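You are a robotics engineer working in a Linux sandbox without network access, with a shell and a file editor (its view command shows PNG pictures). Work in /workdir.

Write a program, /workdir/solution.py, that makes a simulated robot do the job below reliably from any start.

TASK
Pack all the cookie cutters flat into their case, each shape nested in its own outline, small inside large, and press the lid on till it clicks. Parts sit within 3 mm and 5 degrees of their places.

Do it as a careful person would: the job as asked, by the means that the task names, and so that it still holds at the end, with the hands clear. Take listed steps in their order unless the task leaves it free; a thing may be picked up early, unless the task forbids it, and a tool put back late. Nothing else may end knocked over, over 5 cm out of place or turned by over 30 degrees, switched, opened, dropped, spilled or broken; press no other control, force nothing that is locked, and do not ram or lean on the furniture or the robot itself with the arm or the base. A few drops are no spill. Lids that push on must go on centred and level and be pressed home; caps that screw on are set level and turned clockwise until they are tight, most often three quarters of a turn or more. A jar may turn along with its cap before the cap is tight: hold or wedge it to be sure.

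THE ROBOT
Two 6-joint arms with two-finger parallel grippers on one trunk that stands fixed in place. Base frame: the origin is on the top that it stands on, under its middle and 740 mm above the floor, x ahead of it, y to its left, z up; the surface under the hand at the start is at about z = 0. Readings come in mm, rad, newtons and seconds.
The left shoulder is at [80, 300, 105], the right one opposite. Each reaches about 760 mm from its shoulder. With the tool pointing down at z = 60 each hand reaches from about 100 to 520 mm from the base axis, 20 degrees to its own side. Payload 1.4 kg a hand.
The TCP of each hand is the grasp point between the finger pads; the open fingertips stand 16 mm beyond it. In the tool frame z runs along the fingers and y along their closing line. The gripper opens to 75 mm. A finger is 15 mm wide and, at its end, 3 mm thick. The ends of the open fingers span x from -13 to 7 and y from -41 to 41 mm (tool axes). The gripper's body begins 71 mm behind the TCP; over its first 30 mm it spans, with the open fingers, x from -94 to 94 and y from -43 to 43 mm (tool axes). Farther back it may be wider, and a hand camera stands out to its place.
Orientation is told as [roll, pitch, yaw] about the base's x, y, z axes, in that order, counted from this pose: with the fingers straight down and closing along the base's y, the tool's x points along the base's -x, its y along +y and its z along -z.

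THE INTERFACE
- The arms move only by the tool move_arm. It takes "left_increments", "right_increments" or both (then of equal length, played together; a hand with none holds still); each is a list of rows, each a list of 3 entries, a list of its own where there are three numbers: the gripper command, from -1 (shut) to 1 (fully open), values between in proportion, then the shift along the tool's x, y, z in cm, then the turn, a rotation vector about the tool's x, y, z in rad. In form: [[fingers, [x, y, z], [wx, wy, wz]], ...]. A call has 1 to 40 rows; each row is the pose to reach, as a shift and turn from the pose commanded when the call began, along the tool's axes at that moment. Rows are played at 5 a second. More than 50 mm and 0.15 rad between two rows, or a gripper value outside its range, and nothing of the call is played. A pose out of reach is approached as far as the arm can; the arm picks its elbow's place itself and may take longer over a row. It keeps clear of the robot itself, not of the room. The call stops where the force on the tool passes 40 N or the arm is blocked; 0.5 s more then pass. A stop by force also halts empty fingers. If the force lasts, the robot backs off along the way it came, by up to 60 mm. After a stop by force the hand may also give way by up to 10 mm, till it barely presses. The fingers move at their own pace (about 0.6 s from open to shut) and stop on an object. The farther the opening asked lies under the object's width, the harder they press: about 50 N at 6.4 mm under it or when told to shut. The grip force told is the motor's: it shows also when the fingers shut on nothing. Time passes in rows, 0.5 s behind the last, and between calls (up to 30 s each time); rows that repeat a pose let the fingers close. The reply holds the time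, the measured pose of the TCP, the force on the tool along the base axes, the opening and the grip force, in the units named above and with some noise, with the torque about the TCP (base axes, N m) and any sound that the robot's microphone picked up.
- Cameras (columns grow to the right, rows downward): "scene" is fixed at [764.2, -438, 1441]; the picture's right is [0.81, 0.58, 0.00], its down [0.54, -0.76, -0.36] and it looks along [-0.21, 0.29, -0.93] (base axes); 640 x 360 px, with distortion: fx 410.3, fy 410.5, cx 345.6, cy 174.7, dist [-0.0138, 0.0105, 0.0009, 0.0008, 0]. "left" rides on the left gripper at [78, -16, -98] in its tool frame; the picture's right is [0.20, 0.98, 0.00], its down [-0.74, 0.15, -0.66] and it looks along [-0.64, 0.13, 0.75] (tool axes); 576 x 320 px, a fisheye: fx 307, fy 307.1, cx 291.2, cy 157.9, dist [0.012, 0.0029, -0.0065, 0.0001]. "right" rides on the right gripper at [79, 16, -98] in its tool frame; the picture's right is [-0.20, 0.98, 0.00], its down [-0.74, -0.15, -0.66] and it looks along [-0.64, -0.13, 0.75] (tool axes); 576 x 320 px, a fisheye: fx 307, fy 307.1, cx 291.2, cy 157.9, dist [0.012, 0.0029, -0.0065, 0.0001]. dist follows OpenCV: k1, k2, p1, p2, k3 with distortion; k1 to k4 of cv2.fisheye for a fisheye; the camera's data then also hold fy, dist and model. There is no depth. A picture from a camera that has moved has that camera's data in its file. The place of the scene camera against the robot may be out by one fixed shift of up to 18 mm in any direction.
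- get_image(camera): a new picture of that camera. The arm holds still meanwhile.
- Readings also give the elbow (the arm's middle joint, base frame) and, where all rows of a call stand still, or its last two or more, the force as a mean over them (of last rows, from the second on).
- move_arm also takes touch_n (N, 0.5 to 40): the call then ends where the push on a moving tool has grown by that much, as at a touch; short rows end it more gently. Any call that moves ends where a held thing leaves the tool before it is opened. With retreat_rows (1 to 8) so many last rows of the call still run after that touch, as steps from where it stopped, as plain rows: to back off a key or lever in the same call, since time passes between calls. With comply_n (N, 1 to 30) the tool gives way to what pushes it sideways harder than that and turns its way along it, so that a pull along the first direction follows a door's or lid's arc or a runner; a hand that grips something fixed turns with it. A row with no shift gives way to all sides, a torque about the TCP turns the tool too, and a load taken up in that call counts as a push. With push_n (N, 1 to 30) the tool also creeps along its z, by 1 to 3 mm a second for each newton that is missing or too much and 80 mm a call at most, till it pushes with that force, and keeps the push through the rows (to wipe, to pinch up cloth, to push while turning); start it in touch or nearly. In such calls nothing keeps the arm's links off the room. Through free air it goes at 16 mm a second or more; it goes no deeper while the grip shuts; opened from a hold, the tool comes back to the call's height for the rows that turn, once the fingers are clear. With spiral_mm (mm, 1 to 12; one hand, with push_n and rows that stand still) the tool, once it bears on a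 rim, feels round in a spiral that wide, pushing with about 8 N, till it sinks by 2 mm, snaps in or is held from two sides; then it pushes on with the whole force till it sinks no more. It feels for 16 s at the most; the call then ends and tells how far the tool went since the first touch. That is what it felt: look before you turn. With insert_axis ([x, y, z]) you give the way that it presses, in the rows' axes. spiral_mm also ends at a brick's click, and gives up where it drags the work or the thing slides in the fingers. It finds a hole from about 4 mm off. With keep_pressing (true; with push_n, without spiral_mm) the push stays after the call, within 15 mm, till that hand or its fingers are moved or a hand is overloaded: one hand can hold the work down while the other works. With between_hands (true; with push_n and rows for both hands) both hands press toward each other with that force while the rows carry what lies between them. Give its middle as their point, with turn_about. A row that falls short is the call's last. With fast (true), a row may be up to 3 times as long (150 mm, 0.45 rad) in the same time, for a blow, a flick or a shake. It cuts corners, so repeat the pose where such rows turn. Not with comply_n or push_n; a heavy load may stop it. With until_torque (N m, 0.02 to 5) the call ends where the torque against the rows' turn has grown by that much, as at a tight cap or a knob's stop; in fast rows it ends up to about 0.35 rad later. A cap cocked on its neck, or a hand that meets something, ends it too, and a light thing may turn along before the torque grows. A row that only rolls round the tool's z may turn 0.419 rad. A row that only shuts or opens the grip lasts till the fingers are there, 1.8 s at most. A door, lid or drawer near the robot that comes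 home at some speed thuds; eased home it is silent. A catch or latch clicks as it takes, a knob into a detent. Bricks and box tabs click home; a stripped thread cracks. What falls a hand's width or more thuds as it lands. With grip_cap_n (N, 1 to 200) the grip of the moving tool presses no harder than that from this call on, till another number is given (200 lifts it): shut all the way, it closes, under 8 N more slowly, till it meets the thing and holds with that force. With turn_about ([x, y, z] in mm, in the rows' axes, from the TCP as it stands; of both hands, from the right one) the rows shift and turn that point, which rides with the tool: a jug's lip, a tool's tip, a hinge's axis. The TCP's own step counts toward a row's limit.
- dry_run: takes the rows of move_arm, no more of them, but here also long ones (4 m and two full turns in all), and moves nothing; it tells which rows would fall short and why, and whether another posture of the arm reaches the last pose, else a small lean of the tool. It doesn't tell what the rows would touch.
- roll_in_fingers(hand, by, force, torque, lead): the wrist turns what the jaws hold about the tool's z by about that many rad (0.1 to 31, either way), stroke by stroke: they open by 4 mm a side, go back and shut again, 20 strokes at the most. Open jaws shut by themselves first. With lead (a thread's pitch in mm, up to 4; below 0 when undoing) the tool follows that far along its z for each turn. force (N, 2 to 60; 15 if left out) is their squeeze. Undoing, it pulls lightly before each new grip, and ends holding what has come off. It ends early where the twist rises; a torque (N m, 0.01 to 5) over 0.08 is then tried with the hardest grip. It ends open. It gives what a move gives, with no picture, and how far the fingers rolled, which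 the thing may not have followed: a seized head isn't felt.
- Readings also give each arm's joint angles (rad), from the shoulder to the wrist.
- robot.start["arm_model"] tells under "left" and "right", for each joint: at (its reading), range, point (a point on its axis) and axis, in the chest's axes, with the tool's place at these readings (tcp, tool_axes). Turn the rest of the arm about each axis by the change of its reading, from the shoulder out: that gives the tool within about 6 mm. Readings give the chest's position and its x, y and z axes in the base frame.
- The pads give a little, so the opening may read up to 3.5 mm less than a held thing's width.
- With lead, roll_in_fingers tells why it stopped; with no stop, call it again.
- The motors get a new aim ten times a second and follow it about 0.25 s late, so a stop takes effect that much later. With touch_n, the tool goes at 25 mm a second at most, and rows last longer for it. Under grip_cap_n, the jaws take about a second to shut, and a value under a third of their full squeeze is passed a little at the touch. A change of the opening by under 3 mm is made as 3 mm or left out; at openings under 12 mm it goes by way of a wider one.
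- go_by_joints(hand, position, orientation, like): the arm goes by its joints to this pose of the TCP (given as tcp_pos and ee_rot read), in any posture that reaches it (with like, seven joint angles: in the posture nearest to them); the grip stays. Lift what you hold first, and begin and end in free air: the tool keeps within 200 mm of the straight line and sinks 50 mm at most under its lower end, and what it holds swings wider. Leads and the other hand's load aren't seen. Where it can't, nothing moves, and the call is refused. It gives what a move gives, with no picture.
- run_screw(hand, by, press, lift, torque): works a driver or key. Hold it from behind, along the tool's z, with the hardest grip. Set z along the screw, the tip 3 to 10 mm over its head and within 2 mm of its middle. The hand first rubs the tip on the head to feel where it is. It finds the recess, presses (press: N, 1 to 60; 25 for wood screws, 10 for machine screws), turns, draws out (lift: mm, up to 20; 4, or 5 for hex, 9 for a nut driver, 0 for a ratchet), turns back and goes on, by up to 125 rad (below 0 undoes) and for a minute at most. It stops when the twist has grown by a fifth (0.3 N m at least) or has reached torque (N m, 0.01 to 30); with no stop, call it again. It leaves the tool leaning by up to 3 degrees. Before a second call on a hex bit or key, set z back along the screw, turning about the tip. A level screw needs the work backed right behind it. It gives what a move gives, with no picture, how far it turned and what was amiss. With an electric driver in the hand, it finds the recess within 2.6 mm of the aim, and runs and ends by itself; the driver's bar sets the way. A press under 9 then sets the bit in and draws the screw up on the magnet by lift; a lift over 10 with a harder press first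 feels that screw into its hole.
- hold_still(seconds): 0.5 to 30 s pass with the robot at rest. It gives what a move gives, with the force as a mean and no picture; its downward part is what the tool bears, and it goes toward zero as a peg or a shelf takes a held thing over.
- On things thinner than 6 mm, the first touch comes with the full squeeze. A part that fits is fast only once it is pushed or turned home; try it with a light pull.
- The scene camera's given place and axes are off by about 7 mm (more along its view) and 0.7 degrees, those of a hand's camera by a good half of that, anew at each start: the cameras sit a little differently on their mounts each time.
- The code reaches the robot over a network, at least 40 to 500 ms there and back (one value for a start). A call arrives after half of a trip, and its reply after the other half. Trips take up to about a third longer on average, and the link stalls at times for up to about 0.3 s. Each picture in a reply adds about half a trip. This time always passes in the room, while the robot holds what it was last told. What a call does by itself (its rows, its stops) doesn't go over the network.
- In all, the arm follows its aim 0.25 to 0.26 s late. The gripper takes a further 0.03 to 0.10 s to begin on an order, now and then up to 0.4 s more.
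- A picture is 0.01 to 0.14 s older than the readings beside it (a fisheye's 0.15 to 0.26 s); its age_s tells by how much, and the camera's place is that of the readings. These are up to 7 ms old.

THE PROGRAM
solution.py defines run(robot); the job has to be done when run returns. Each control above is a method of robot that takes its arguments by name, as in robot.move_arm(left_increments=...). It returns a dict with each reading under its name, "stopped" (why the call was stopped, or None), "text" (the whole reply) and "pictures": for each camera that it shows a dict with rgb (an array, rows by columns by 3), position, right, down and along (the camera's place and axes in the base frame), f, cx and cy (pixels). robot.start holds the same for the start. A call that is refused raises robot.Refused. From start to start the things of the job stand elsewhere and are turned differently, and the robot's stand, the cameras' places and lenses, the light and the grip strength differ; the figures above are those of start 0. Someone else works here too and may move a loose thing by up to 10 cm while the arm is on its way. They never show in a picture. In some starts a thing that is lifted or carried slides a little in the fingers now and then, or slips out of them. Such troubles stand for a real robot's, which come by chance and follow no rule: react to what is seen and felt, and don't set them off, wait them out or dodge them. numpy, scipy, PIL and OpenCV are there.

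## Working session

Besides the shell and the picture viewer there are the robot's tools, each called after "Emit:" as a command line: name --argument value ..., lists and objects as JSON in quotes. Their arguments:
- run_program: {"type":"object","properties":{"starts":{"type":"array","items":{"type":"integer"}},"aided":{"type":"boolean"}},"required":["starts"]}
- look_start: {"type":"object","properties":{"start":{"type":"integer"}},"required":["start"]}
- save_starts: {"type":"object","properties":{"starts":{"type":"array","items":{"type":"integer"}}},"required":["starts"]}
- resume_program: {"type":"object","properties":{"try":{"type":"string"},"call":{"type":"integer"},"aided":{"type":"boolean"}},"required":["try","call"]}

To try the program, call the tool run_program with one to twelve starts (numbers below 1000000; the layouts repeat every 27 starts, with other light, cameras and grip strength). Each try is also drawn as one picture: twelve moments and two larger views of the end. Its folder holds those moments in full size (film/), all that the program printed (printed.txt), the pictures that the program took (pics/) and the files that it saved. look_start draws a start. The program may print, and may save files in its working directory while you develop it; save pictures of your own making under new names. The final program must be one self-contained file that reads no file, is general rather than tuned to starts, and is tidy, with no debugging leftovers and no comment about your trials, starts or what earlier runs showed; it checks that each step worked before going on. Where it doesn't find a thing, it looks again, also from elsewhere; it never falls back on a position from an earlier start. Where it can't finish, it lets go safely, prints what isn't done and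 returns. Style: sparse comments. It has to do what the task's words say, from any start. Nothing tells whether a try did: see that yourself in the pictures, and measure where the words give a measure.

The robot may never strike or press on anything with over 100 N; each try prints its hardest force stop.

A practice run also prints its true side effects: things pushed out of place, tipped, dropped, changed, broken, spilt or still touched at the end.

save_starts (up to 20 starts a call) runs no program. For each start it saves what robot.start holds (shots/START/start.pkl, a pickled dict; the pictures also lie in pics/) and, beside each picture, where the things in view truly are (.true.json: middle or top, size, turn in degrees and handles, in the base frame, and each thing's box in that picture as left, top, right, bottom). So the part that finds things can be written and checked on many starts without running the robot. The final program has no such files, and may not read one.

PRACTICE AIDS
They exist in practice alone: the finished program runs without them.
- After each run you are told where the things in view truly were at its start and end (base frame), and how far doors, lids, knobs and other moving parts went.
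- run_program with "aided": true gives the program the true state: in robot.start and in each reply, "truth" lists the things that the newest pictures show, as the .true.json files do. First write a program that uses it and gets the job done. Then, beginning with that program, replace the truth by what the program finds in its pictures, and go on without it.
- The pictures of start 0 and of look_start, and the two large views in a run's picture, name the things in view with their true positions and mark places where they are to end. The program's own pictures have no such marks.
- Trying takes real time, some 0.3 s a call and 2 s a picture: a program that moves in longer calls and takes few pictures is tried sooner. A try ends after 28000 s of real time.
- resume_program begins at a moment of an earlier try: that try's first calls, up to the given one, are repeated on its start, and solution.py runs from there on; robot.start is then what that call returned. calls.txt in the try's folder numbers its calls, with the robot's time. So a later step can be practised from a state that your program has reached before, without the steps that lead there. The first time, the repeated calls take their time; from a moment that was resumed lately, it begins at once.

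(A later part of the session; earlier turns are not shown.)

```bash
cd /workdir; cat src/70_hand.py
```

```text
# ---------------------------------------------------------------- seeing and handling

ROUGH = (8, 8, 6, 4, 3, 2, 2)


class Worker:
    """One arm at work, with what it knows of the table. The other arm stays folded."""

    def __init__(self, robot):
        self.robot, self.arm, self.idle = robot, Arm(robot, 'left'), Arm(robot, 'right')
        self.table = Table((self.arm, self.idle))
        self.main = self.plan = self.goal = self.held = self.sight = None
        self.held_width = self.attempts = self.setbacks = 0
        self.dropped_at = np.zeros(3)

    @property
    def grasp(self):
        """The held thing in the tool's frame; sight has it in the camera's."""
        return self.arm.mount() @ self.sight

    def survey(self, picture=None):
        picture = picture or self.robot.get_image(camera='scene')['pictures']['scene']
        self.table.update(View(picture), np.vstack([POLE] + [arm.balls(arm.q) for arm in (self.arm, self.idle)]))
        if isinstance(self.held, Lid):
            self.table.lid = None
        log('survey', ' '.join(f'{c.level}{(c.shape or "")[:2]}' for c in self.table.loose), self.table.shift())  #D

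    def fold(self, arm, radius):
        arm.anchor()
        goal = hand_pose(*arm.chain.base[:2] + (radius, 0), 100, 0, 0)
        if not arm.follow([arm.angles(blend(arm.tool(), goal, s)) for s in np.linspace(0, 1, 6)[1:]]):
            print(f'The {arm.side} arm did not fold all the way.')

    def prepare(self):
        """Folds both arms out of the view, chooses the one nearer to the case and calibrates it there."""
        table = self.table
        if self.main is None:
            self.survey(self.robot.start['pictures']['scene'])
            for radius in (210, 170):
                for arm in (self.arm, self.idle):
                    self.fold(arm, radius)
                self.survey()
                if table.case is not None:
                    break
            else:
                raise Trouble('the case was not found')
            self.arm, self.idle = sorted((self.arm, self.idle), key=lambda arm: norm(arm.chain.base - table.case[:3, 3]))
            self.main = self.arm
            self.fold(self.idle, 175)
        self.calibrate()

    def calibrate(self):
        """Looks at the case from three sides, which tells how the arm's readings and the scene camera are off."""
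        table, told = self.table, self.table.case
        self.plan = Planner(self.arm, self.idle, table)
        self.find_case(fresh=True)
        for roll in (1.3, -1.3):
            if self.go_to_first(self.plan.viewpoints(apply(table.case, (0, 0, CASE_FLOOR)), [roll], [85, 110])):
                self.see_case(self.look(), wide=True)
        table.trust['case'] = 1
        self.stand_back(0)
        place, share = table.top.case
        if share > .5 and norm((place - told)[:2, 3]) > 35:
            told = place
        log('SHIFT', (table.case - told)[:2, 3], share, (table.case - place)[:2, 3])  #D
        table.shift_by((table.case - told)[:2, 3])
        table.trust['case'] = .68
        self.survey()
        self.stand_back(1)

    def change_arms(self):
        if not self.go_to_first([hand_pose(*self.arm.chain.base[:2] + (radius, 0), 100, 0, 0) for radius in (175, 210)]):
            raise Trouble('the arm could not be folded')
        self.arm, self.idle = self.idle, self.arm
        self.calibrate()

    def nearer_to_idle(self, thing):
        at = thing.place[:2, 3]
        return self.arm is self.main and norm(at - self.idle.chain.base[:2]) < norm(at - self.arm.chain.base[:2])

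    def move(self, path, **options):
        if not self.arm.follow(path, **options):
            raise Trouble('the arm was stopped')

    def travel(self, path):
        self.move(path)
        self.arm.anchor()

    def climb(self):
        """Goes up to the travel height; after a stop, by a way that the robot agrees to."""
        arm = self.arm
        for path in self.plan.escapes(arm.q):
            if arm.sure or not path or not arm.objection(path):
                break
        else:
            path = self.plan.climb(arm.q)
        if path:
            self.move(path, step=18)
        if not arm.sure:
            arm.anchor()

    def way_to(self, q, onward=()):
        """A clear way to the joint angles that the robot has agreed to, or None."""
        if not self.arm.sure:
            self.climb()
        self.goal = self.arm.tool(([q] + list(onward))[-1])
        for path in itertools.islice(self.plan.routes(self.arm.q, q), 12):
            objection = self.arm.objection(path + list(onward))
            if objection != 'way':
                return None if objection else path
        return None

    def go_to_first(self, poses):
        for q in map(self.arm.angles, poses[:16]):
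            path = self.arm.chain.margin(q) > 0 and self.way_to(q)
            if path:
                self.travel(path)
                return True
        return False

    def go_and_look(self, target, attempt, **options):
        """Takes a picture of a point, from a different side at each attempt."""
        rolls = [(0, .8, -.8, 1.6, -1.6), (.8, 1.6), (-.8, -1.6), (0,)][attempt % 4]
        if self.held is None:
            self.arm.opening = 75.
        if not self.go_to_first(self.plan.viewpoints(target, rolls, **options)):
            self.go_to_first(self.plan.viewpoints(target))
        return self.look()

    def stand_back(self, attempt):
        """Takes a scene picture with the arm out of the way, to one side or the other."""
        swings = np.linspace(-1.2, 1.2, 9)
        poses = [hand_pose(*self.arm.chain.base[:2] + 200 * unit_at(swing), 110, swing, 0) for swing in swings]
        costs = [3 * self.plan.rate(T, 75) for T in poses] + swings * (-1) ** attempt
        poses = [poses[k] for k in np.argsort(costs) if costs[k] < np.inf]
        if poses and not self.go_to_first(poses) and self.held is None:
            self.arm.jump(self.arm.angles(raised(poses[0], 40)))
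        self.survey()

    def look(self):
        return self.arm.look(empty=self.held is None)

    def contents(self, case):
        return [(cutter.body, case @ cutter.place) for nest in self.table.nests.values() for cutter in nest[-1:]]

    def load_in_view(self):
        return [] if self.held is None else [(self.held.body, self.sight)]

    def see_case(self, view, wide=False, fresh=False):
        """The case in the camera's frame, or None."""
        body, start = case_body(), inv(self.arm.camera()) @ self.table.case

        def fit_from(T, slide, reaches=ROUGH):
            T = view.slide(body, T, slide, self.load_in_view() + self.contents(T)) if slide else T
            return view.fit(body, T, (15, 15, 15, .08, .08, .1), reaches, self.load_in_view() + self.contents(T))

        fit = fit_from(start, 0)
        if fresh or not fit.good(.62, 60):
            turns = np.arange(4) * PI / 2 if wide and not any(self.table.nests.values()) else [0]
            starts = [start @ flat(0, 0, turn + more) for turn in turns for more in ((0, .14, -.14) if wide else [0])]
            fit = best_fit([fit_from(T, 80 if wide else 40) for T in starts] + [fit], 50)
            if wide and not fit.good(.62, 60):
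                starts = [pose(unit(start[:3, 3]) * farther) @ T for T in starts for farther in (-34, -17, 0, 17, 34)]
                fit = best_fit([fit_from(T, 80, (14, 11) + ROUGH) for T in starts] + [fit], 50)
        log('case', fit.share, fit.count, twist(inv(start) @ fit.place) * [1, 1, 1, 1e3, 1e3, 1e3], quiet=True)  #D
        if not fit.good(.5, 50):
            return None
        self.table.case, self.table.trust['case'] = self.arm.learn('case', fit, fresh), .68
        return fit.place

    def find_case(self, fresh=False):
        for attempt in range(5):
            view = self.go_and_look(apply(self.table.case, (0, 0, CASE_FLOOR)), attempt, heights=(110, 150))
            if self.see_case(view, True, fresh) is not None:
                return
            self.table.trust['case'] = .35
            self.stand_back(attempt)
        raise Trouble('the case was not found')

    def match_cutter(self, view, level, near, radius, foot):
        """The best fit and the shape of a cutter of that size that lies on the table or, with a foot over 0, on a thing."""
        table, camera = self.table, self.arm.camera()
        case = inv(camera) @ table.case
        others = self.contents(case) + [(case_body(), case)] if foot else []
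        packed = [apply(table.case, c.place[:3, 3])[:2] for nest in table.nests.values() for c in nest if c.level == level]

        def covers(xy):
            if not foot:
                return table.covers(xy, 6)
            return sum((norm(xy - at) < 34 - NEST_STEP * level for at in packed), ~table.covers(xy, 45)) > 0

        def best(starts, spread):
            fits = [(view.fit(cutter_body(shape, level), inv(camera) @ T, spread, others=others), shape) for shape, T in starts]
            return max(fits, key=lambda f: f[0].share * (f[0].count > 30), default=(Fit(None, 0, 0, None), None))

        guesses = view.guess_cutters(camera, level, table.missing(level), near, radius, foot, covers)
        fit, shape = best(guesses[:6], (8, 8, 5, .04, .04, .2))
        if guesses and not fit.good(.72):
            tilts = [pose(HEIGHT * UP + z * UP, np.r_[turn, 0]) @ pose(-HEIGHT * UP)
                     for z in (5, 18) for turn in np.vstack([[0, 0], circle(.33, 6)])]
            fit, shape = best([(shape, T @ tilt) for shape, T in guesses[:3] for tilt in tilts], (10, 10, 10, .2, .2, .2))
        if not fit.good(.72):
            guesses = view.guess_leaning(camera, level, table.missing(level), near, radius, foot)
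            fit, shape = best(guesses[:16], (10, 10, 10, .2, .2, .2))
        log('spot', level, near, foot, shape, fit.share, fit.count)  #D
        return fit, shape

    def spot_cutter(self, view, level, near, radius):
        """The cutter of that size that shows around a point, or None. The table takes note of it."""
        table = self.table
        for foot in (0., CASE_RIDGE)[:1 + table.covers(near, radius)]:
            fit, shape = self.match_cutter(view, level, near, radius, foot)
            if fit.good(.72) and norm(fit.place[:3, 3]) < 400:
                break
        else:
            return None
        cutter = Cutter(level, None, shape)
        self.note(cutter, fit, fresh=True)
        if cutter.on_side and apply(inv(cutter.place), self.dropped_at)[2] > HEIGHT / 2:
            cutter.swap_ends()  # both ends look alike; it has most likely toppled away from where it fell
        for old in [c for c in table.loose if c.level == level]:
            if old.shape == shape or norm((old.place - cutter.place)[:2, 3]) < 40:
                table.loose.remove(old)
                if not old.shape and not foot:
                    table.refine_shift((cutter.place - old.place)[:2, 3])
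        table.loose.append(cutter)
        return cutter

    def note(self, cutter, fit, fresh=False):
        place = self.arm.camera() @ fit.place
        if abs(place[2, 3]) < 10 + 5 * fresh and tilt_of(place) < .08 and not self.table.covers(place[:2, 3]):
            self.arm.learn('thing', fit, fresh)
            place = self.arm.camera() @ fit.place
        cutter.place = levelled(place, place[2, 3]) if tilt_of(place) < .06 else place

    def see_again(self, cutter):
        view, back = self.look(), inv(self.arm.camera())
        others = self.contents(back @ self.table.case) + [(case_body(), back @ self.table.case)]
        for slide in (False, True):
            start = view.slide(cutter.body, back @ cutter.place, 30) if slide else back @ cutter.place
            fit = view.fit(cutter.body, start, (8, 8, 6, .04, .04, .1), ROUGH, others)
            log('again', fit.share, fit.count, twist(inv(back @ cutter.place) @ fit.place) * [1, 1, 1, 1e3, 1e3, 1e3], quiet=True)  #D
            if fit.good(.62 if slide else .7):
                return self.note(cutter, fit)
        trouble, cutter.shape = Trouble(f'the {cutter} is not where it was'), None
        raise trouble

    def see_held(self, view, case=None, known=True):
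        """Measures how the thing sits in the fingers. A faint picture does not overrule a known pose."""
        body, start = self.held.body, self.sight
        others = [] if case is None else self.contents(case) + [(case_body(), case)]
        fit = view.fit(body, start, (4, 4, 4, .08, .08, .1), ROUGH, others)
        if not fit.good(.78):
            pad = inv(self.arm.mount()) @ PAD
            starts = [view.slide(body, pad @ pose(turn=(0, turn, 0)) @ inv(pad) @ start, 30)
                      for turn in (0, .2, -.2, .4, -.4)]
            starts += [pad @ flat(0, 0, turn, 6) @ inv(pad) @ start for turn in (0, .08, -.08)]
            for _ in range(2):
                fit = best_fit([view.fit(body, T, (8, 8, 8, .2, .2, .2), ROUGH, others) for T in starts] + [fit])
                starts = [fit.place]
            steady = view.fit(body, start, (.1, .1, .1, .002, .002, .002), (2, 2), others)
            log('steady', steady.share, fit.share, quiet=True)  #D
            if known and steady.share > max(fit.share - .17, .3):
                return
        log('held', fit.share, fit.count, twist(inv(start) @ fit.place) * [1, 1, 1, 1e3, 1e3, 1e3], quiet=True)  #D
        if not fit.good(.55):
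            raise Trouble(f'the {self.held} does not show in the fingers')
        self.sight = fit.place

    def holds(self):
        """Whether the thing is still in the fingers."""
        if self.held_width > 20 and self.arm.width < 8:
            return False
        try:
            self.see_held(self.look())
        except Trouble:
            return self.arm.width > 8
        return True

    def hover(self, thing, grips):
        """Goes to just over the first grip that has a clear way, and returns that grip or None."""
        for grip in grips:
            goal = self.arm.angles(thing.place @ inv(grip.open) @ grip.back)
            path = self.way_to(self.plan.lifted(goal, 34), [goal])
            if path:
                log('pick', str(thing), thing.place[:3, 3], 'cost', grip.cost, 'q', goal * 1000, 'tilt', tilt_of(inv(grip.open) @ DOWN), grip.opening)  #D
                self.arm.opening = grip.opening
                self.travel(path)
                return grip
        return None

    def approach(self, thing, grip):
        """The joint angles at which the hovering tool comes down. For a far cutter the elbow stays as it is."""
        arm, goal = self.arm, thing.place @ inv(grip.open) @ grip.back
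        if grip.foot is None:
            return arm.angles(goal)
        tip = grip.open @ grip.foot
        return arm.q + arm.turns_for(tip, goal @ tip, -arm.miss(tip, goal @ tip)[:3])

    def reach(self, thing, grips, see):
        """Sets the open fingers about a thing. grips() plans for its place, and see() measures that anew."""
        arm, plan = self.arm, self.plan
        for attempt in range(2):
            grip = self.hover(thing, grips())
            if grip is None:
                return None
            see(thing)
            goal = self.approach(thing, grip)
            off = norm((arm.tool() - arm.tool(goal))[:2, 3])
            if arm.chain.margin(goal) > .018 and off < (30 if grip.foot is None else 7 + 8 * attempt):
                break
        else:
            raise Trouble(f'the {thing} is not where it was')
        if off > 8:
            self.move([plan.lifted(goal, 34)], step=12)
        self.move([plan.lifted(goal, rise) for rise in (28, 19, 10, 0)], step=12)
        see(thing)
        tolerance = np.array([2, 2, 1.2, .05, .05, 1 if thing.shape in ('round', 'lid') else .06])
        if grip.foot is not None:
            arrived = self.creep(thing, grip)
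        elif grip.back[2, 3]:
            arm.trim(inv(grip.back) @ grip.open, thing.place, tolerance * [3, 1.5, 2, 2, 2, 2], 2)
            arrived = self.glide(thing.place @ inv(grip.open), -grip.back[2, 3])
        else:
            log('at grasp', arm.miss(grip.open, thing.place) * [1, 1, 1, 1e3, 1e3, 1e3])  #D
            arm.trim(grip.open, thing.place, tolerance * np.interp(arm.q[2], (.7, .9), (2.4, 1)))
            log('at grasp', arm.miss(grip.open, thing.place) * [1, 1, 1, 1e3, 1e3, 1e3])  #D
            arrived = norm(arm.miss(grip.open, thing.place) / tolerance) < 2.6
        if not arrived:
            self.back_off(grip)
            raise Trouble(f'the fingers did not get down beside the {thing}')
        return grip

    def creep(self, cutter, grip):
        """Slides the lower fingertip over the table up to the wall: the shoulder bears down while the wrist leans out."""
        arm, tip, order = self.arm, grip.open @ grip.foot, None
        for attempt in range(9):
            foot = cutter.place @ grip.foot
            miss = arm.miss(tip, foot)[:3]
            log('creep', miss, tilt_of(arm.tool() @ DOWN), cutter.place[:3, 3], tilt_of(cutter.place), arm.motor * 1000, (arm.aim - arm.motor) * 1000)  #D
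            if miss[0] > -1.6 - .15 * attempt and (miss[2] < 4 or miss[0] > 1.5):
                return miss[2] < 4 and abs(miss[1]) < 4.5
            step = arm.turns_for(tip, foot, -miss * [1, 1, 0])
            if order is None and abs(step[0]) > .0018 and attempt < 3:
                arm.nudge(step * BY_BASE)
            else:
                if order is None:
                    order = arm.motor + arm.friction(arm.drag, BY_SHOULDER, arm.q) + arm.shoulder_turn(foot, miss[2] + 6)
                else:
                    order = order + arm.shoulder_turn(foot, .7 * max(miss[2] - 1.5, 0))
                    order += step * min(.8, .025 / abs(step[3])) * (miss[2] < 6)
                if not arm.play(arm.spaced([arm.aim, order], 8, False) + [order] * 2):
                    return False
            self.see_again(cutter)
        return False

    def glide(self, goal, length):
        """Goes along the fingers to a little past the goal, in steps that each make up for the miss of the one before."""
        arm, lead = self.arm, np.zeros(3)
        past = max([0] + [d for d in range(8) if arm.angles(goal @ pose((0, 0, d)))[2] > FOREARM_BEND + .22])
        for ahead in np.linspace(9 - length, past, int((length + past) / 7)):
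            stop = goal @ pose((0, 0, ahead))
            self.move([arm.angles(pose(lead) @ stop)], step=6, free=False)
            miss = (stop - arm.tool())[:3, 3]
            log('glide', miss, arm.q[2])  #D
            lead += miss
            lead -= stop[:3, 2] * (lead @ stop[:3, 2]) / 2
        return norm(miss) < 9

    def back_off(self, grip):
        arm = self.arm
        arm.grip(grip.opening)
        if grip.back[2, 3]:
            self.move([arm.angles(arm.tool() @ grip.back)], step=6, free=False)

    def tip_up(self, cutter, grip):
        """Hooks the upper finger over a far cutter's rim and draws back, so that the wall leans into the fingers."""
        arm, tip, foot = self.arm, grip.open @ grip.foot, cutter.place @ grip.foot
        arm.play([arm.aim + BY_WRIST * (arm.motor - arm.aim + .045)])
        arm.grip(grip.opening - 4 - 6 * np.cos(tilt_of(grip.open @ DOWN)))
        order = arm.motor + .045 * BY_WRIST + arm.friction(arm.drag, -BY_SHOULDER, arm.q) / 2
        arm.play([order])
        for _ in range(3):
            left = 11 + arm.miss(tip, foot)[0]
            if left > 1.5:
                order = order + arm.turns_for(tip, foot, (-min(left, 7), 0, 0)) * (BY_SHOULDER + BY_WRIST)
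                arm.play(arm.spaced([arm.aim, order], 5, False) + [order])
        log('tipped', arm.miss(tip, foot)[:3], arm.width)  #D

    def shut(self, thing, grip, force):
        arm = self.arm
        if grip.foot is not None:
            self.tip_up(thing, grip)
        arm.grip(0, grip_cap_n=force)
        log('take', str(thing), grip.width, arm.width, arm.miss(grip.open, thing.place)[:3])  #D
        if not -7 < arm.width - grip.width < 5:
            self.back_off(grip)
            raise Trouble(f'the fingers missed the {thing}')

    def pick(self, thing, grips, see):
        """Takes a thing, lifts it and looks how it sits. False if there is no way to it."""
        arm, grip = self.arm, self.reach(thing, grips, see)
        if grip is None:
            return False
        self.shut(thing, grip, 200. if thing.shape == 'lid' else 18.)
        self.held, self.sight, self.held_width, self.attempts = thing, inv(arm.mount()) @ grip.shut, arm.width, 0
        self.plan.carry(grip.shut, thing.outline)
        self.table.remove(thing)
        self.climb()
        self.see_held(self.look(), known=False)
        self.plan.carry(self.grasp, thing.outline)
        return True

    def shove(self, cutter):
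        """Pushes a cutter that no grip gets at to a freer spot. False if there is no way to."""
        arm, push = self.arm, self.hover(cutter, self.plan.shoves(cutter))
        if push is None:
            return False
        start, end = cutter.place @ inv(push.open), cutter.place @ inv(push.shut)
        self.move([self.plan.lifted(arm.angles(start), rise) for rise in (20, 10, 0)], step=12, free=False)
        cutter.place, cutter.shape = end @ push.open, None
        self.move([arm.angles(blend(start, end, s)) for s in (.25, .5, .75, 1)], step=8, free=False)
        log('shoved', start[:3, 3], arm.tool()[:3, 3])  #D
        self.climb()
        return True

    def let_go(self, rise=34., back=0.):
        """Opens the fingers and lifts them, after drawing them back by that much from under a leaning thing."""
        arm, self.held = self.arm, None
        self.plan.carry()
        arm.grip(arm.width + 14)
        if back:
            self.move([arm.angles(flat(*-back * unit(arm.tool()[:2, 2])) @ arm.tool())], step=6, free=False)
        self.move([self.plan.lifted(arm.q, rise * s) for s in (.3, .6, 1)], step=12)

    def free_places(self, radius):
        """Spots of bare table in easy reach with room for a thing of that radius, and their costs."""
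        table, base = self.table, self.main.chain.base[:2]
        xy = base + np.vstack([circle(r, int(r / 6)) for r in range(240, 580, 35)])
        inner = morph(table.top.top, cv2.MORPH_ERODE, 2 * radius + 40)
        xy = xy[inner[cell(xy)] & (norm(xy) > radius + 110) & (xy[:, 0] > base[0])
                & (norm(xy - self.arm.chain.base[:2]) < 580) & (norm(xy - self.idle.tool()[:2, 3]) > radius + 130)]
        room = table.room(np.c_[xy, np.zeros(len(xy))], ['table']) - radius
        xy, room = xy[room > 18], room[room > 18]
        return xy, 40 / room + 8 * ring_mean(~table.bare, 0, radius + 12)[cell(xy)] + np.abs(norm(xy - base) - 380) / 100

    def lowest_rest(self):
        """The held thing just over the table: level, or else leaning on its edge so that the hand stays clear."""
        tool, P = inv(self.grasp), self.held.outline
        corners = np.vstack([np.c_[P, np.full(len(P), z)] for z in (0, HEIGHT)])
        for lean in np.arange(0, tilt_of(tool @ DOWN) + .01, .1):
            T = pose(turn=lean * unit(np.cross(UP, tool[:3, 2])))
            T = raised(T, -apply(T, corners)[:, 2].min())
            X, want = self.plan.points(T @ tool, self.arm.width + 14)
            height = (want - X[:, 2])[:-len(P)].max() + .5
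            if height < 7:
                break
        return raised(T, max(height, 0))

    def set_aside(self, handy):
        """Stands the held thing on a free spot, if possible in a pose that is handy for the next grip."""
        arm, plan, table, thing = self.arm, self.plan, self.table, self.held
        (xy, costs), rest, options = self.free_places(thing.radius), self.lowest_rest(), []
        costs += norm(xy - arm.tool()[:2, 3]) / 200
        for k in np.argsort(costs)[:40]:
            places = [flat(*xy[k], yaw) @ rest for yaw in np.arange(12) * PI / 6]
            rates = [plan.rate(place @ inv(self.grasp), arm.width + 14) for place in places]
            options += [(costs[k] + rates[j], places[j]) for j in np.argsort(rates)[:3]]
        places = [place for cost, place in sorted(options, key=lambda o: o[0]) if cost < np.inf]
        plan.carry()
        best = list(itertools.islice((place for place in places[:80] if handy(levelled(place))), 1))
        plan.carry(self.grasp, thing.outline)
        for place in best + places[:12]:
            goal = arm.angles(place @ inv(self.grasp))
            path = self.way_to(plan.lifted(goal, 36), [goal])
            if path:
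                break
        else:
            raise Trouble(f'there is no free spot for the {thing}')
        log('aside', place[:2, 3], len(best), tilt_of(place), place[2, 3])  #D
        self.travel(path)
        if not self.holds():
            raise Trouble(f'the {thing} has slipped out')
        place = flat(*place[:2, 3], yaw_of(place @ inv(rest))) @ self.lowest_rest()
        goal = arm.angles(place @ inv(self.grasp))
        self.move([plan.lifted(goal, rise) for rise in (20, 10, 0)], step=10, free=False)
        log('put down', arm.miss(self.grasp, place) * [1, 1, 1, 1e3, 1e3, 1e3])  #D
        if (arm.tool() @ self.grasp - place)[2, 3] > 9:
            table.bare &= norm(GRID - place[:2, 3]) > 60
            raise Trouble(f'the {thing} does not come down on the table')
        table.add(thing, levelled(arm.tool() @ self.grasp))
        self.let_go(back=34 * (abs(self.grasp[1, 2]) > .8))

    def recover(self, attempt):
        """Gets back to a known state after a trouble."""
        arm, table, thing = self.arm, self.table, self.held
        if self.plan is None:
            return
        self.plan.shunned += [] if self.goal is None else [self.goal]
        for cutter in table.loose:
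            if cutter.on_side:
                cutter.shape = None
        if thing is not None:
            arm.opening = 0
            arm.play([arm.aim] * 10)
            if not self.holds():
                print(f'The {thing} has slipped out of the fingers.')
                place = levelled(arm.tool() @ self.grasp)
                table.add(thing if thing.shape == 'lid' else Cutter(thing.level, None), place)
                self.held, self.dropped_at = None, place[:3, 3]
                self.plan.carry()
        self.climb()
        if attempt > 2:
            self.stand_back(attempt)
        else:
            self.survey()

    def persist(self, step, tries):
        """Repeats a step that went wrong."""
        for attempt in range(tries):
            try:
                self.setbacks = attempt
                if attempt:
                    self.recover(attempt)
                return step()
            except (Trouble, self.robot.Refused, ValueError, cv2.error) as trouble:
                log('TROUBLE', trouble, '' if isinstance(trouble, Trouble) else __import__('traceback').format_exc())  #D
                if attempt == tries - 1:
                    raise Trouble(trouble)
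                print(f'Trying again: {trouble}.')

    def let_go_safely(self):
        try:
            self.persist(lambda: self.held is None or self.set_aside(lambda place: True), 3)
        except Trouble:
            height = self.table.room(self.plan.points(self.arm.tool(), self.arm.width)[0]).min()
            self.arm.follow([self.plan.lifted(self.arm.q, -height * s) for s in (.3, .6, 1)], step=8, free=False)
            self.arm.grip(75)
            self.held = None
        if self.plan is not None:
            self.arm.follow(self.plan.climb(self.arm.q), step=18)
```

```bash
cd /workdir; cat dev/m9.py; cat dev/m2.py; cat dev/m1.py; cat dev/harness.py; cat src/90_run.py
```

```text
LIMIT=800
def lid_truth(job):
    r=job.robot.get_image(camera='scene')
    return next(((np.array(t['centre']),t['tilt']) for t in r['truth'] if 'lid' in t['name']),(np.zeros(3),-1))
def dev_main(robot):
    global print
    import builtins; say=builtins.print; print=lambda *a:None
    job=Closer(robot); job.persist(job.prepare,3); table=job.table; res=[]
    lid=job.find_lid()
    arm,plan=job.arm,job.plan
    V=[(f,t,h) for t in (1.32,1.22,1.1) for h in (0,-4) for f in (7,20)]
    rng=np.random.default_rng(int(abs(robot.start['left_tcp_pos'][2])*10))
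    for k in list(rng.permutation(12))+list(rng.permutation(12))[:6]:
        force,tilt,h=V[k]; lift=3
        def pinches():
            place=lid.place; swing=plan.polar(place[:2,3])[0]; found=[]
            for side in (-1,1):
                T=(flat(0,0,swing-yaw_of(place))@pose((-3,0,KNOB_FOOT+4+h),(0,-tilt,0))@DOWN@flat(0,0,side*PI/2,-16))
                found.append(Grip(plan.rate(raised(place@T,6),26,['lid'],.025),inv(T),15,26,back=pose(-32*UP)))
            return best_first(found)
        try:
            table.loose=[]
            lid=job.find_lid()
            grip=job.reach(lid,pinches,job.see_lid)
            if grip is None: res.append('none'); continue
            t0=lid_truth(job); q3=arm.q[2]; z0=arm.tool()[2,3]
            arm.grip(0,grip_cap_n=force); w0=arm.width
            t1=lid_truth(job); T0=arm.tool()
            swing,reach=plan.polar(lid.place[:2,3]); way=np.r_[unit_at(swing),0]
            if w0>8:
                arm.follow([arm.angles(pose(-way*40*s+UP*lift*min(1,3*s))@T0) for s in np.linspace(0,1,7)[1:]],step=16,free=False)
            w1=arm.width; T1=arm.tool(); t2=lid_truth(job)
            log('TRIAL',force,tilt,h,'q3',q3,'gap',w0,w1,'close',(t1[0]-t0[0])@way,t1[1],T0[2,3]-z0,'z',apply(T0,(0,0,16))[2]-lid.place[2,3],'tool',(T1-T0)[:3,3]@way,(T1-T0)[2,3],'lid',(t2[0]-t1[0])@way,t2[0][2],t2[1])
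            res.append(f'{w1:.0f}')
            if w1>8 and reach<725:
                back=flat(*way[:2]*(-(t2[0]-t0[0])@way+(T1-T0)[:3,3]@way))@T0
                arm.follow([arm.angles(blend(T1,back,s)) for s in (.33,.66,1)],step=16,free=False)
            job.back_off(grip); job.climb()
        except Trouble as e:
            log('TROUBLE',e); res.append('T'); job.recover(1)
    print=say; print(' '.join(res))
LIMIT=260
def dev_main(robot):
    P=Closer(robot)
    P.prepare(); P.table.loose=[c for c in P.table.loose]; P.persist(P.close,5)
LIMIT=1600
def dev_main(robot): real_run(robot)

import pickle, time, traceback
LOG=[]; LIMIT=900
class Spy:
    def __init__(s,robot): s.r=robot; s.start=robot.start; s.Refused=robot.Refused
    def __getattr__(s,name):
        def f(**kw):
            t=time.time()
            if len(LOG)>LIMIT: raise RuntimeError('call limit')
            try: r=getattr(s.r,name)(**kw)
            except s.Refused as e: LOG.append(dict(call=name,kw=kw,refused=str(e))); raise
            k=dict(r)
            if 'pictures' in k: k['pictures']={c:dict(p,rgb=cv2.imencode('.png',np.asarray(p['rgb']))[1]) for c,p in k['pictures'].items()}
            LOG.append(dict(call=name,kw=kw,r=k,dt=time.time()-t))
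            if name=='get_image': log('#%d'%len(LOG),kw['camera'])
            return r
        return f
real_run=run
def run(robot):
    t=time.time()
    try: dev_main(Spy(robot))
    except Exception: log(traceback.format_exc()); print(traceback.format_exc()[-200:])
    finally:
        print('calls',len(LOG),'real',round(time.time()-t))
        if True:
            pickle.dump((robot.start,LOG),open('log.pkl','wb')); open('log.txt','w').write('\n'.join(LINES))
def run(robot):
    job = Closer(robot)
    try:
        job.persist(job.prepare, 3)
        job.pack()
        job.persist(job.close, 12)
        print('The cutters are packed and the lid has clicked shut.')
    except Trouble as trouble:
        job.let_go_safely()
        left = [f'{SIZES[level]} {shape}' for level in range(4) for shape in job.table.missing(level)]
        print(f'Not done, as {trouble}. Not packed: {", ".join(left) or "none"}.',
              'The lid has clicked.' if job.clicked else 'The lid is not on.')
```

```bash
cd /workdir; cat src/10_head.py; grep -n "def lid_body" -A22 src/20_parts.py; grep -n "FINGER" src/2*.py src/3*.py src/4*.py src/5*.py | head
```

```text
"""Packs nested cookie cutters into their case and presses the lid on.

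Lengths are in mm, angles in rad. Poses are 4x4 matrices.
"""
import functools
import itertools

import cv2
import numpy as np
from scipy.spatial.transform import Rotation

PI = np.pi
UP = np.array([0., 0., 1.])


class Trouble(Exception):
    """A step did not work."""


# ---------------------------------------------------------------- geometry

def pose(p=(0, 0, 0), turn=(0, 0, 0)):
    T = np.eye(4)
    T[:3, :3] = cv2.Rodrigues(np.array(turn, float))[0]
    T[:3, 3] = p
    return T


def flat(x, y, yaw=0., z=0.):
    return pose((x, y, z), (0, 0, yaw))


def inv(T):
    out = np.eye(4)
    out[:3, :3] = T[:3, :3].T
    out[:3, 3] = -T[:3, 3] @ T[:3, :3]
    return out


def apply(T, X):
    return np.asarray(X, float) @ T[:3, :3].T + T[:3, 3]


def turn_of(T):
    return Rotation.from_matrix(T[:3, :3]).as_rotvec()


def twist(T):
    return np.r_[T[:3, 3], turn_of(T)]


def yaw_of(T):
    return np.arctan2(T[1, 0] - T[0, 1], T[0, 0] + T[1, 1])


def tilt_of(T):
    return np.arccos(np.clip(T[2, 2], -1, 1))


def levelled(T, z=0.):
    return flat(T[0, 3], T[1, 3], yaw_of(T), z)


def raised(T, dz):
    return pose((0, 0, dz)) @ T


def gap(A, B):
    """Distance and angle between two poses."""
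    d = twist(inv(A) @ B)
    return norm(d[:3]), norm(d[3:])


def blend(A, B, s):
    T = A @ pose(turn=s * turn_of(inv(A) @ B))
    T[:3, 3] = A[:3, 3] + s * (B[:3, 3] - A[:3, 3])
    return T


def wrap(a, period=2 * PI):
    return (a + period / 2) % period - period / 2


def norm(v):
    return np.linalg.norm(v, axis=-1)


def unit(v):
    return v / (norm(v)[..., None] + 1e-12)


def unit_at(angle):
    return np.array([np.cos(angle), np.sin(angle)])


def dot(a, b):
    return (a * b).sum(-1)


def ramp(v, low, high):
    return np.clip((v - low) / (high - low), 0, 1)


def circle(radius, count=24):
    a = np.arange(count) * 2 * PI / count
    return radius * np.c_[np.cos(a), np.sin(a)]


def square(half):
    return half * np.array([[1., 1], [-1, 1], [-1, -1], [1, -1]])


def dense(P, count):
    """A polygon with that many points on each side."""
    return np.vstack([P + s * (np.roll(P, -1, 0) - P) for s in np.arange(count) / count])


def grown(P, d):
    """A counter-clockwise polygon with its sides moved outward by d."""
    n = unit(np.roll(P, -1, 0) - P)[:, ::-1] * [1, -1]
    m = np.roll(n, 1, 0)
    return P + d * (n + m) / (1 + dot(n, m))[:, None]


130:def lid_body():
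131-    return LidBody([(square(LID_HALF), LID_HALF - 1, 0., LID_TOP, 'red', 'box'),
132-                    (circle(KNOB_RADIUS), KNOB_RADIUS - 1, KNOB_FOOT, KNOB_TOP, 'wood', 'box')], 3.5)
133-
134-
135-@functools.lru_cache(None)
136-def cutter_body(shape, level):
137-    return Body([(outline_of(shape, level), WALL, 0., HEIGHT, COLOURS[level], 'thin')], 2.)
138-
139-
src/50_arm.py:160:FINGER = np.array([[16, -7.1, 5.5, 2.1], [-15.2, -30, 8, 6.2], [-49.8, -47, 8.3, 20.5], [-63.7, -64, 9.7, 24]])
src/50_arm.py:166:                     for z, back, front, thick in FINGER])
```

```bash
cd /workdir; cat dev/t123.py | head -40
```

```text
import json,glob,numpy as np
from sol import *
for s in range(27):
    T={}
    for f in glob.glob(f'/workdir/shots/{s}/**/*.true.json',recursive=True):
        d=json.load(open(f)); d=d if isinstance(d,list) else d.get('things',d)
        for t in d: T[t['name']]=t
    c=T.get('cookie cutter case'); l=T.get('cutter case lid')
    if not c: print(s,'no case', l and l['centre']); continue
    C=flat(*c['centre'][:2],np.radians(c['yaw'])); b=np.array([60,-300 if c['centre'][1]<0 else 300])
    print(s,c['centre'][:2],c['yaw'],{k:int(norm(apply(C,(*v,0))[:2]-b)) for k,v in POCKETS.items()},'lid',l and l['centre'][:2],l and [int(norm(np.array(l['centre'][:2])-[60,y])) for y in (-300,300)])
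```

```bash
cd /workdir; sed -n 1,40p src/20_parts.py; sed -n 150,331p src/50_arm.py
```

```text
# ---------------------------------------------------------------- the parts

WALL, HEIGHT, NEST_STEP = 2., 22., 3.5
CASE_HALF, CASE_FOOT, CASE_FLOOR, CASE_RIDGE, CASE_RIM = 95.6, 4.2, 8., 13., 34.6
LID_HALF, LID_TOP, KNOB_RADIUS, KNOB_FOOT, KNOB_TOP = 100., 13.5, 16.2, 34., 42.
COLOURS = ('red', 'yellow', 'blue', 'white')
SIZES = ('large', 'medium', 'small', 'tiny')
POCKETS = {'star': (-45., 45.), 'heart': (45., 45.), 'round': (-45., -45.), 'square': (45., -45.)}
SYMMETRY = {'star': 5, 'heart': 1, 'round': 24, 'square': 4}


def large_outline(shape):
    if shape == 'star':
        return circle(31.7, 10)[:, ::-1] * [-1, 1] * np.tile([1, .6], 5)[:, None]
    if shape == 'heart':
        a = np.linspace(-PI / 4, 3 * PI / 4, 8)
        lobe = 17.26 * np.c_[np.cos(a), np.sin(a)] + [12.3, 9.66]
        return np.vstack([[0, -27.04], lobe, lobe[-2::-1] * [-1, 1]])
    return circle(29.95) if shape == 'round' else square(25.5)


def outline_of(shape, level):
    return grown(large_outline(shape), -NEST_STEP * level)


def likeness(rgb, colour):
    """How surely pixels are of a colour, from 0 to 1."""
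    r, g, b = np.moveaxis(rgb, -1, 0)
    if colour == 'red':
        return ramp((r - g - .7 * np.abs(g - b)) / (r + 15), .2, .36)
    if colour == 'yellow':
        return ramp((np.minimum(g, .95 * r) - b - 2 * np.maximum(g - r, 0)) / (r + 15), .17, .3)
    if colour == 'blue':
        return ramp((b - (r + g) / 2) / (b + 15), .16, .3)
    return ramp((r + b - 1.9 * g) / (g + 15), -.12, 0) * ramp(g, 70, 130)


HUE = {'red': (1, -.6, -.6), 'yellow': (.5, .5, -1.2), 'blue': (-1.2, 0, 1),
       'white': (.5, 0, .5), 'brown': (-.33, -.33, -.33), 'wood': (0, .7, .3)}

            used = np.array(used)
            if used.any() and not (used[2] and self.q[2] < FOREARM_BEND + .45):  # a stretched elbow jumps
                A, change = J[:, used], np.zeros(6)
                change[used] = np.linalg.solve(A.T @ A + np.diag(.012 * size[used] + 1), A.T @ miss)
                cost = norm(J @ change - miss) ** 2 + dot(size, used * self.SCATTER ** 2 + .012 * change ** 2)
                if cost < least:
                    best, least = change, cost
        return best


FINGER = np.array([[16, -7.1, 5.5, 2.1], [-15.2, -30, 8, 6.2], [-49.8, -47, 8.3, 20.5], [-63.7, -64, 9.7, 24]])


def finger_solids(side, width):
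    """A finger as three wedges, in the tool's frame."""
    cuts = np.array([[[x, side * (width / 2 + .8 + y), z] for x in (back, front) for y in (0, thick)]
                     for z, back, front, thick in FINGER])
    return np.concatenate([cuts[:-1], cuts[1:]], axis=1)


class Arm(Joints):
    """An arm that learns from its camera how its true pose differs from the readings.

    The state of the Kalman filter: joint offsets (6), sag under load (3), the
    camera's seat (6), and x, y, yaw of the case (3) and of one other thing (3).
    """

    SLOT = {'case': slice(15, 18), 'thing': slice(18, 21)}

    def __init__(self, robot, side):
        super().__init__(robot, side)
        self.state = np.r_[np.zeros(6), .018, -.03, .03, np.zeros(12)]
        self.cover = np.diag(np.r_[.002, [.04] * 5, .012, .025, .03, [4.] * 3, [.007] * 3, [1e3] * 6] ** 2)
        self.seat, self.seated = pose((79, 16 if side == 'right' else -16, -98)), False
        self.last_look = self.q

    def offsets(self, q, state):
        return state[:6] + np.r_[0, state[6:9] * (self.chain.loads(q) - [.6, .35, 0]), 0, 0]

    def tool(self, q=None, state=None):
        q, state = self.q if q is None else q, self.state if state is None else state
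        return self.chain.forward(q + self.offsets(q, state))

    def mount(self, state=None):
        state = self.state if state is None else state
        return pose(state[9:12], state[12:15]) @ self.seat

    def camera(self):
        return self.tool() @ self.mount()

    def angles(self, T):
        """The readings at which the tool truly has pose T."""
        q = self.chain.inverse(T)
        return q - self.offsets(q - self.state[:6], self.state)

    def margin(self, T):
        """How far the joints stay from their ends at pose T, both truly and as they read."""
        return min(self.chain.margin(self.angles(T)), (self.chain.inverse(T)[2] - FOREARM_BEND - .1) / 2)

    def loosen(self):
        """Allows for a change of the joints' offsets, as under a new load."""
        self.cover[:6, :6] += np.diag([.002, .008, .008, .012, .008, .008]) ** 2

    def look(self, empty):
        """A picture of the hand's camera, with the gripper marked as blocking it."""
        view = View(self.robot.get_image(camera=self.side)['pictures'][self.side])
        if not self.seated:
            self.seat, self.seated = inv(read_pose(self.reply, self.side)) @ view.told, True
        moved, self.last_look = np.abs(self.q - self.last_look).sum(), self.q
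        self.cover[:12, :12] += np.diag([.002] * 6 + [0] * 3 + [.25] * 3) ** 2 * moved
        if empty and self.width > 12:
            for side in (-1, 1):
                self.find_fingertip(view, finger_solids(side, self.width))
        solids = np.vstack([finger_solids(side, self.width) for side in (-1, 1)])
        mask = view.paint(apply(inv(self.mount()), solids))
        mask[PALM_ROW + 3:, 100:480] = 1
        view.blocked = cv2.dilate(mask, np.ones((7, 7), np.uint8)).astype(np.float32)
        view.mount, view.slot = self.mount(), (self.width / 2 + 2) * (self.width > 28)
        return view

    def correct(self, predict, noise, gate):
        """One iterated Kalman step; predict gives the miss for a state."""
        state = self.state
        for _ in range(3):
            miss = predict(state)
            J = np.array([predict(state + 1e-5 * e) - miss for e in np.eye(len(state))]).T / 1e-5
            S = J @ self.cover @ J.T + noise(J)
            miss = miss + J @ (self.state - state)
            K = np.linalg.solve(S, J @ self.cover).T
            state = self.state - K @ miss
        if miss @ np.linalg.solve(S, miss) > gate ** 2:
            return False
        self.state, self.cover = state, self.cover - K @ S @ K.T
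        return True

    def find_fingertip(self, view, solids):
        """Learns the camera's seat, which changes a little with the posture, from where a fingertip shows."""
        def pixel(state):
            return view.pixel(apply(inv(self.mount(state)), solids[0, :4].mean(0)))

        tip = pixel(self.state)
        u, v = (tip - [20, 16]).astype(int)
        shape = view.paint(apply(inv(self.mount()), solids), (u, v), (40, 44), 8).astype(np.float32)
        shape = cv2.GaussianBlur(cv2.resize(shape, (40, 44), interpolation=cv2.INTER_AREA), (0, 0), .7)
        window = cv2.GaussianBlur(view.rgb[v - 26:v + 70, u - 26:u + 66].max(2), (0, 0), .7)
        edge, slope = np.dstack(np.gradient(-shape)), np.dstack(np.gradient(window))
        slope /= np.sqrt(cv2.dilate(dot(slope, slope), np.ones((5, 5))) + 9)[..., None]
        score = cv2.matchTemplate(slope, edge, cv2.TM_CCORR) * norm(edge).max() / dot(edge, edge).sum()
        _, best, _, at = cv2.minMaxLoc(cv2.resize(score, None, fx=10, fy=10, interpolation=cv2.INTER_CUBIC))
        seen = tip + (np.array(at) + .5) / 10 - 26.5
        took = best > .92 and self.correct(lambda state: pixel(state) - seen, lambda J: np.eye(2) * .7 ** 2, 4)  #D
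        log('tip', best, seen - tip, took, self.state[9:12], quiet=True)  #D
        return  #D
        if best > .92:
            self.correct(lambda state: pixel(state) - seen, lambda J: np.eye(2) * .7 ** 2, 4)

    def place_of(self, slot, state=None):
        return flat(*(self.state if state is None else state)[self.SLOT[slot]])

    def learn(self, slot, fit, fresh=False):
        """Takes in the sight of a thing that stands flat on the table, and tells where it is."""
        def miss(state):
            return twist(inv(fit.place) @ inv(self.tool(self.q, state) @ self.mount(state)) @ self.place_of(slot, state))

        def noise(J):
            play = J[:, :6] * np.array([3, 1, 1, 1.5, 2, 2]) / 1000
            floor = np.array([.3, .3, .6, .006, .006, .004]) ** 2
            return 3 * np.linalg.inv(fit.information) + np.diag(floor) + play @ play.T

        part = self.SLOT[slot]
        self.cover[part, part] += np.diag([1, 1, .02]) ** 2 * (slot == 'thing')
        if fresh or not self.correct(miss, noise, 6):
            T = self.camera() @ fit.place
            self.state[part] = T[0, 3], T[1, 3], yaw_of(T)
            self.cover[part] = self.cover[:, part] = 0
            self.cover[part, part] = np.diag([100., 100., .3]) ** 2
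            self.correct(miss, noise, 6)
        return self.place_of(slot)

    def miss(self, point, goal, q=None):
        """How a frame that rides on the tool lies off a goal, along and about the goal's axes."""
        return twist(inv(goal) @ self.tool(q) @ point)

    def turns_for(self, point, goal, shift):
        """The turns of the base, the shoulder and the wrist that shift such a frame along the goal's axes."""
        joints = np.array([BY_BASE, BY_SHOULDER, BY_WRIST])
        J = np.array([self.miss(point, goal, self.q + 1e-5 * e) - self.miss(point, goal) for e in joints]).T / 1e-5
        return np.linalg.solve(J[:3], shift) @ joints

    def trim(self, point, goal, tolerance, tries=4):
        """Nudges on till the readings have the frame within the tolerance of the goal."""
        for _ in range(tries):
            now = self.miss(point, goal)
            if norm(now / tolerance) < 1:
                break
            J = np.array([self.miss(point, goal, self.q + 1e-5 * e) - now for e in np.eye(6)]).T / 1e-5
            now[2] = np.clip(now[2], -7, 7)
            change = self.best_nudge(J / np.c_[tolerance], -now / tolerance)
            if not change.any():
                break
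            self.nudge(change * min(1, .04 / np.abs(change).max()))

    def shoulder_turn(self, T, drop, plumb=False):
        """The change of the joints that lowers pose T by the shoulder. Near the arm's foot the wrist keeps the way plumb."""
        reach = norm(T[:2, 3] - self.chain.base[:2]) - SHOULDER
        if reach < 240 or plumb:
            return self.turns_for(inv(self.tool()) @ T, pose(T[:3, 3]), (0, 0, -drop)) * (BY_SHOULDER + BY_WRIST)
        return BY_SHOULDER * drop / reach

    def swung(self, T, rise):
        return self.tool(self.q - self.shoulder_turn(T, rise)) @ inv(self.tool()) @ T

    def sink(self, point, goal, plumb=False):
        """Brings a frame to the goal's height by the shoulder, in short steps, unless it is pushed aside."""
        start, way = self.q, self.shoulder_turn(goal, 1., plumb)
        self.doubt_friction(.005)
        for attempt in range(6):
            miss, on_course = self.miss(point, goal), start + way * (self.q - start)[1] / way[1]
            if abs(miss[2]) < 1.2 or miss[2] > 0 and norm((miss - self.miss(point, goal, on_course))[:2]) > 1.5:
                break
            self.nudge(way * min(miss[2], 3. if way[3] else 4.) + (on_course - self.q) * (way != 0), free=attempt == 0)
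```

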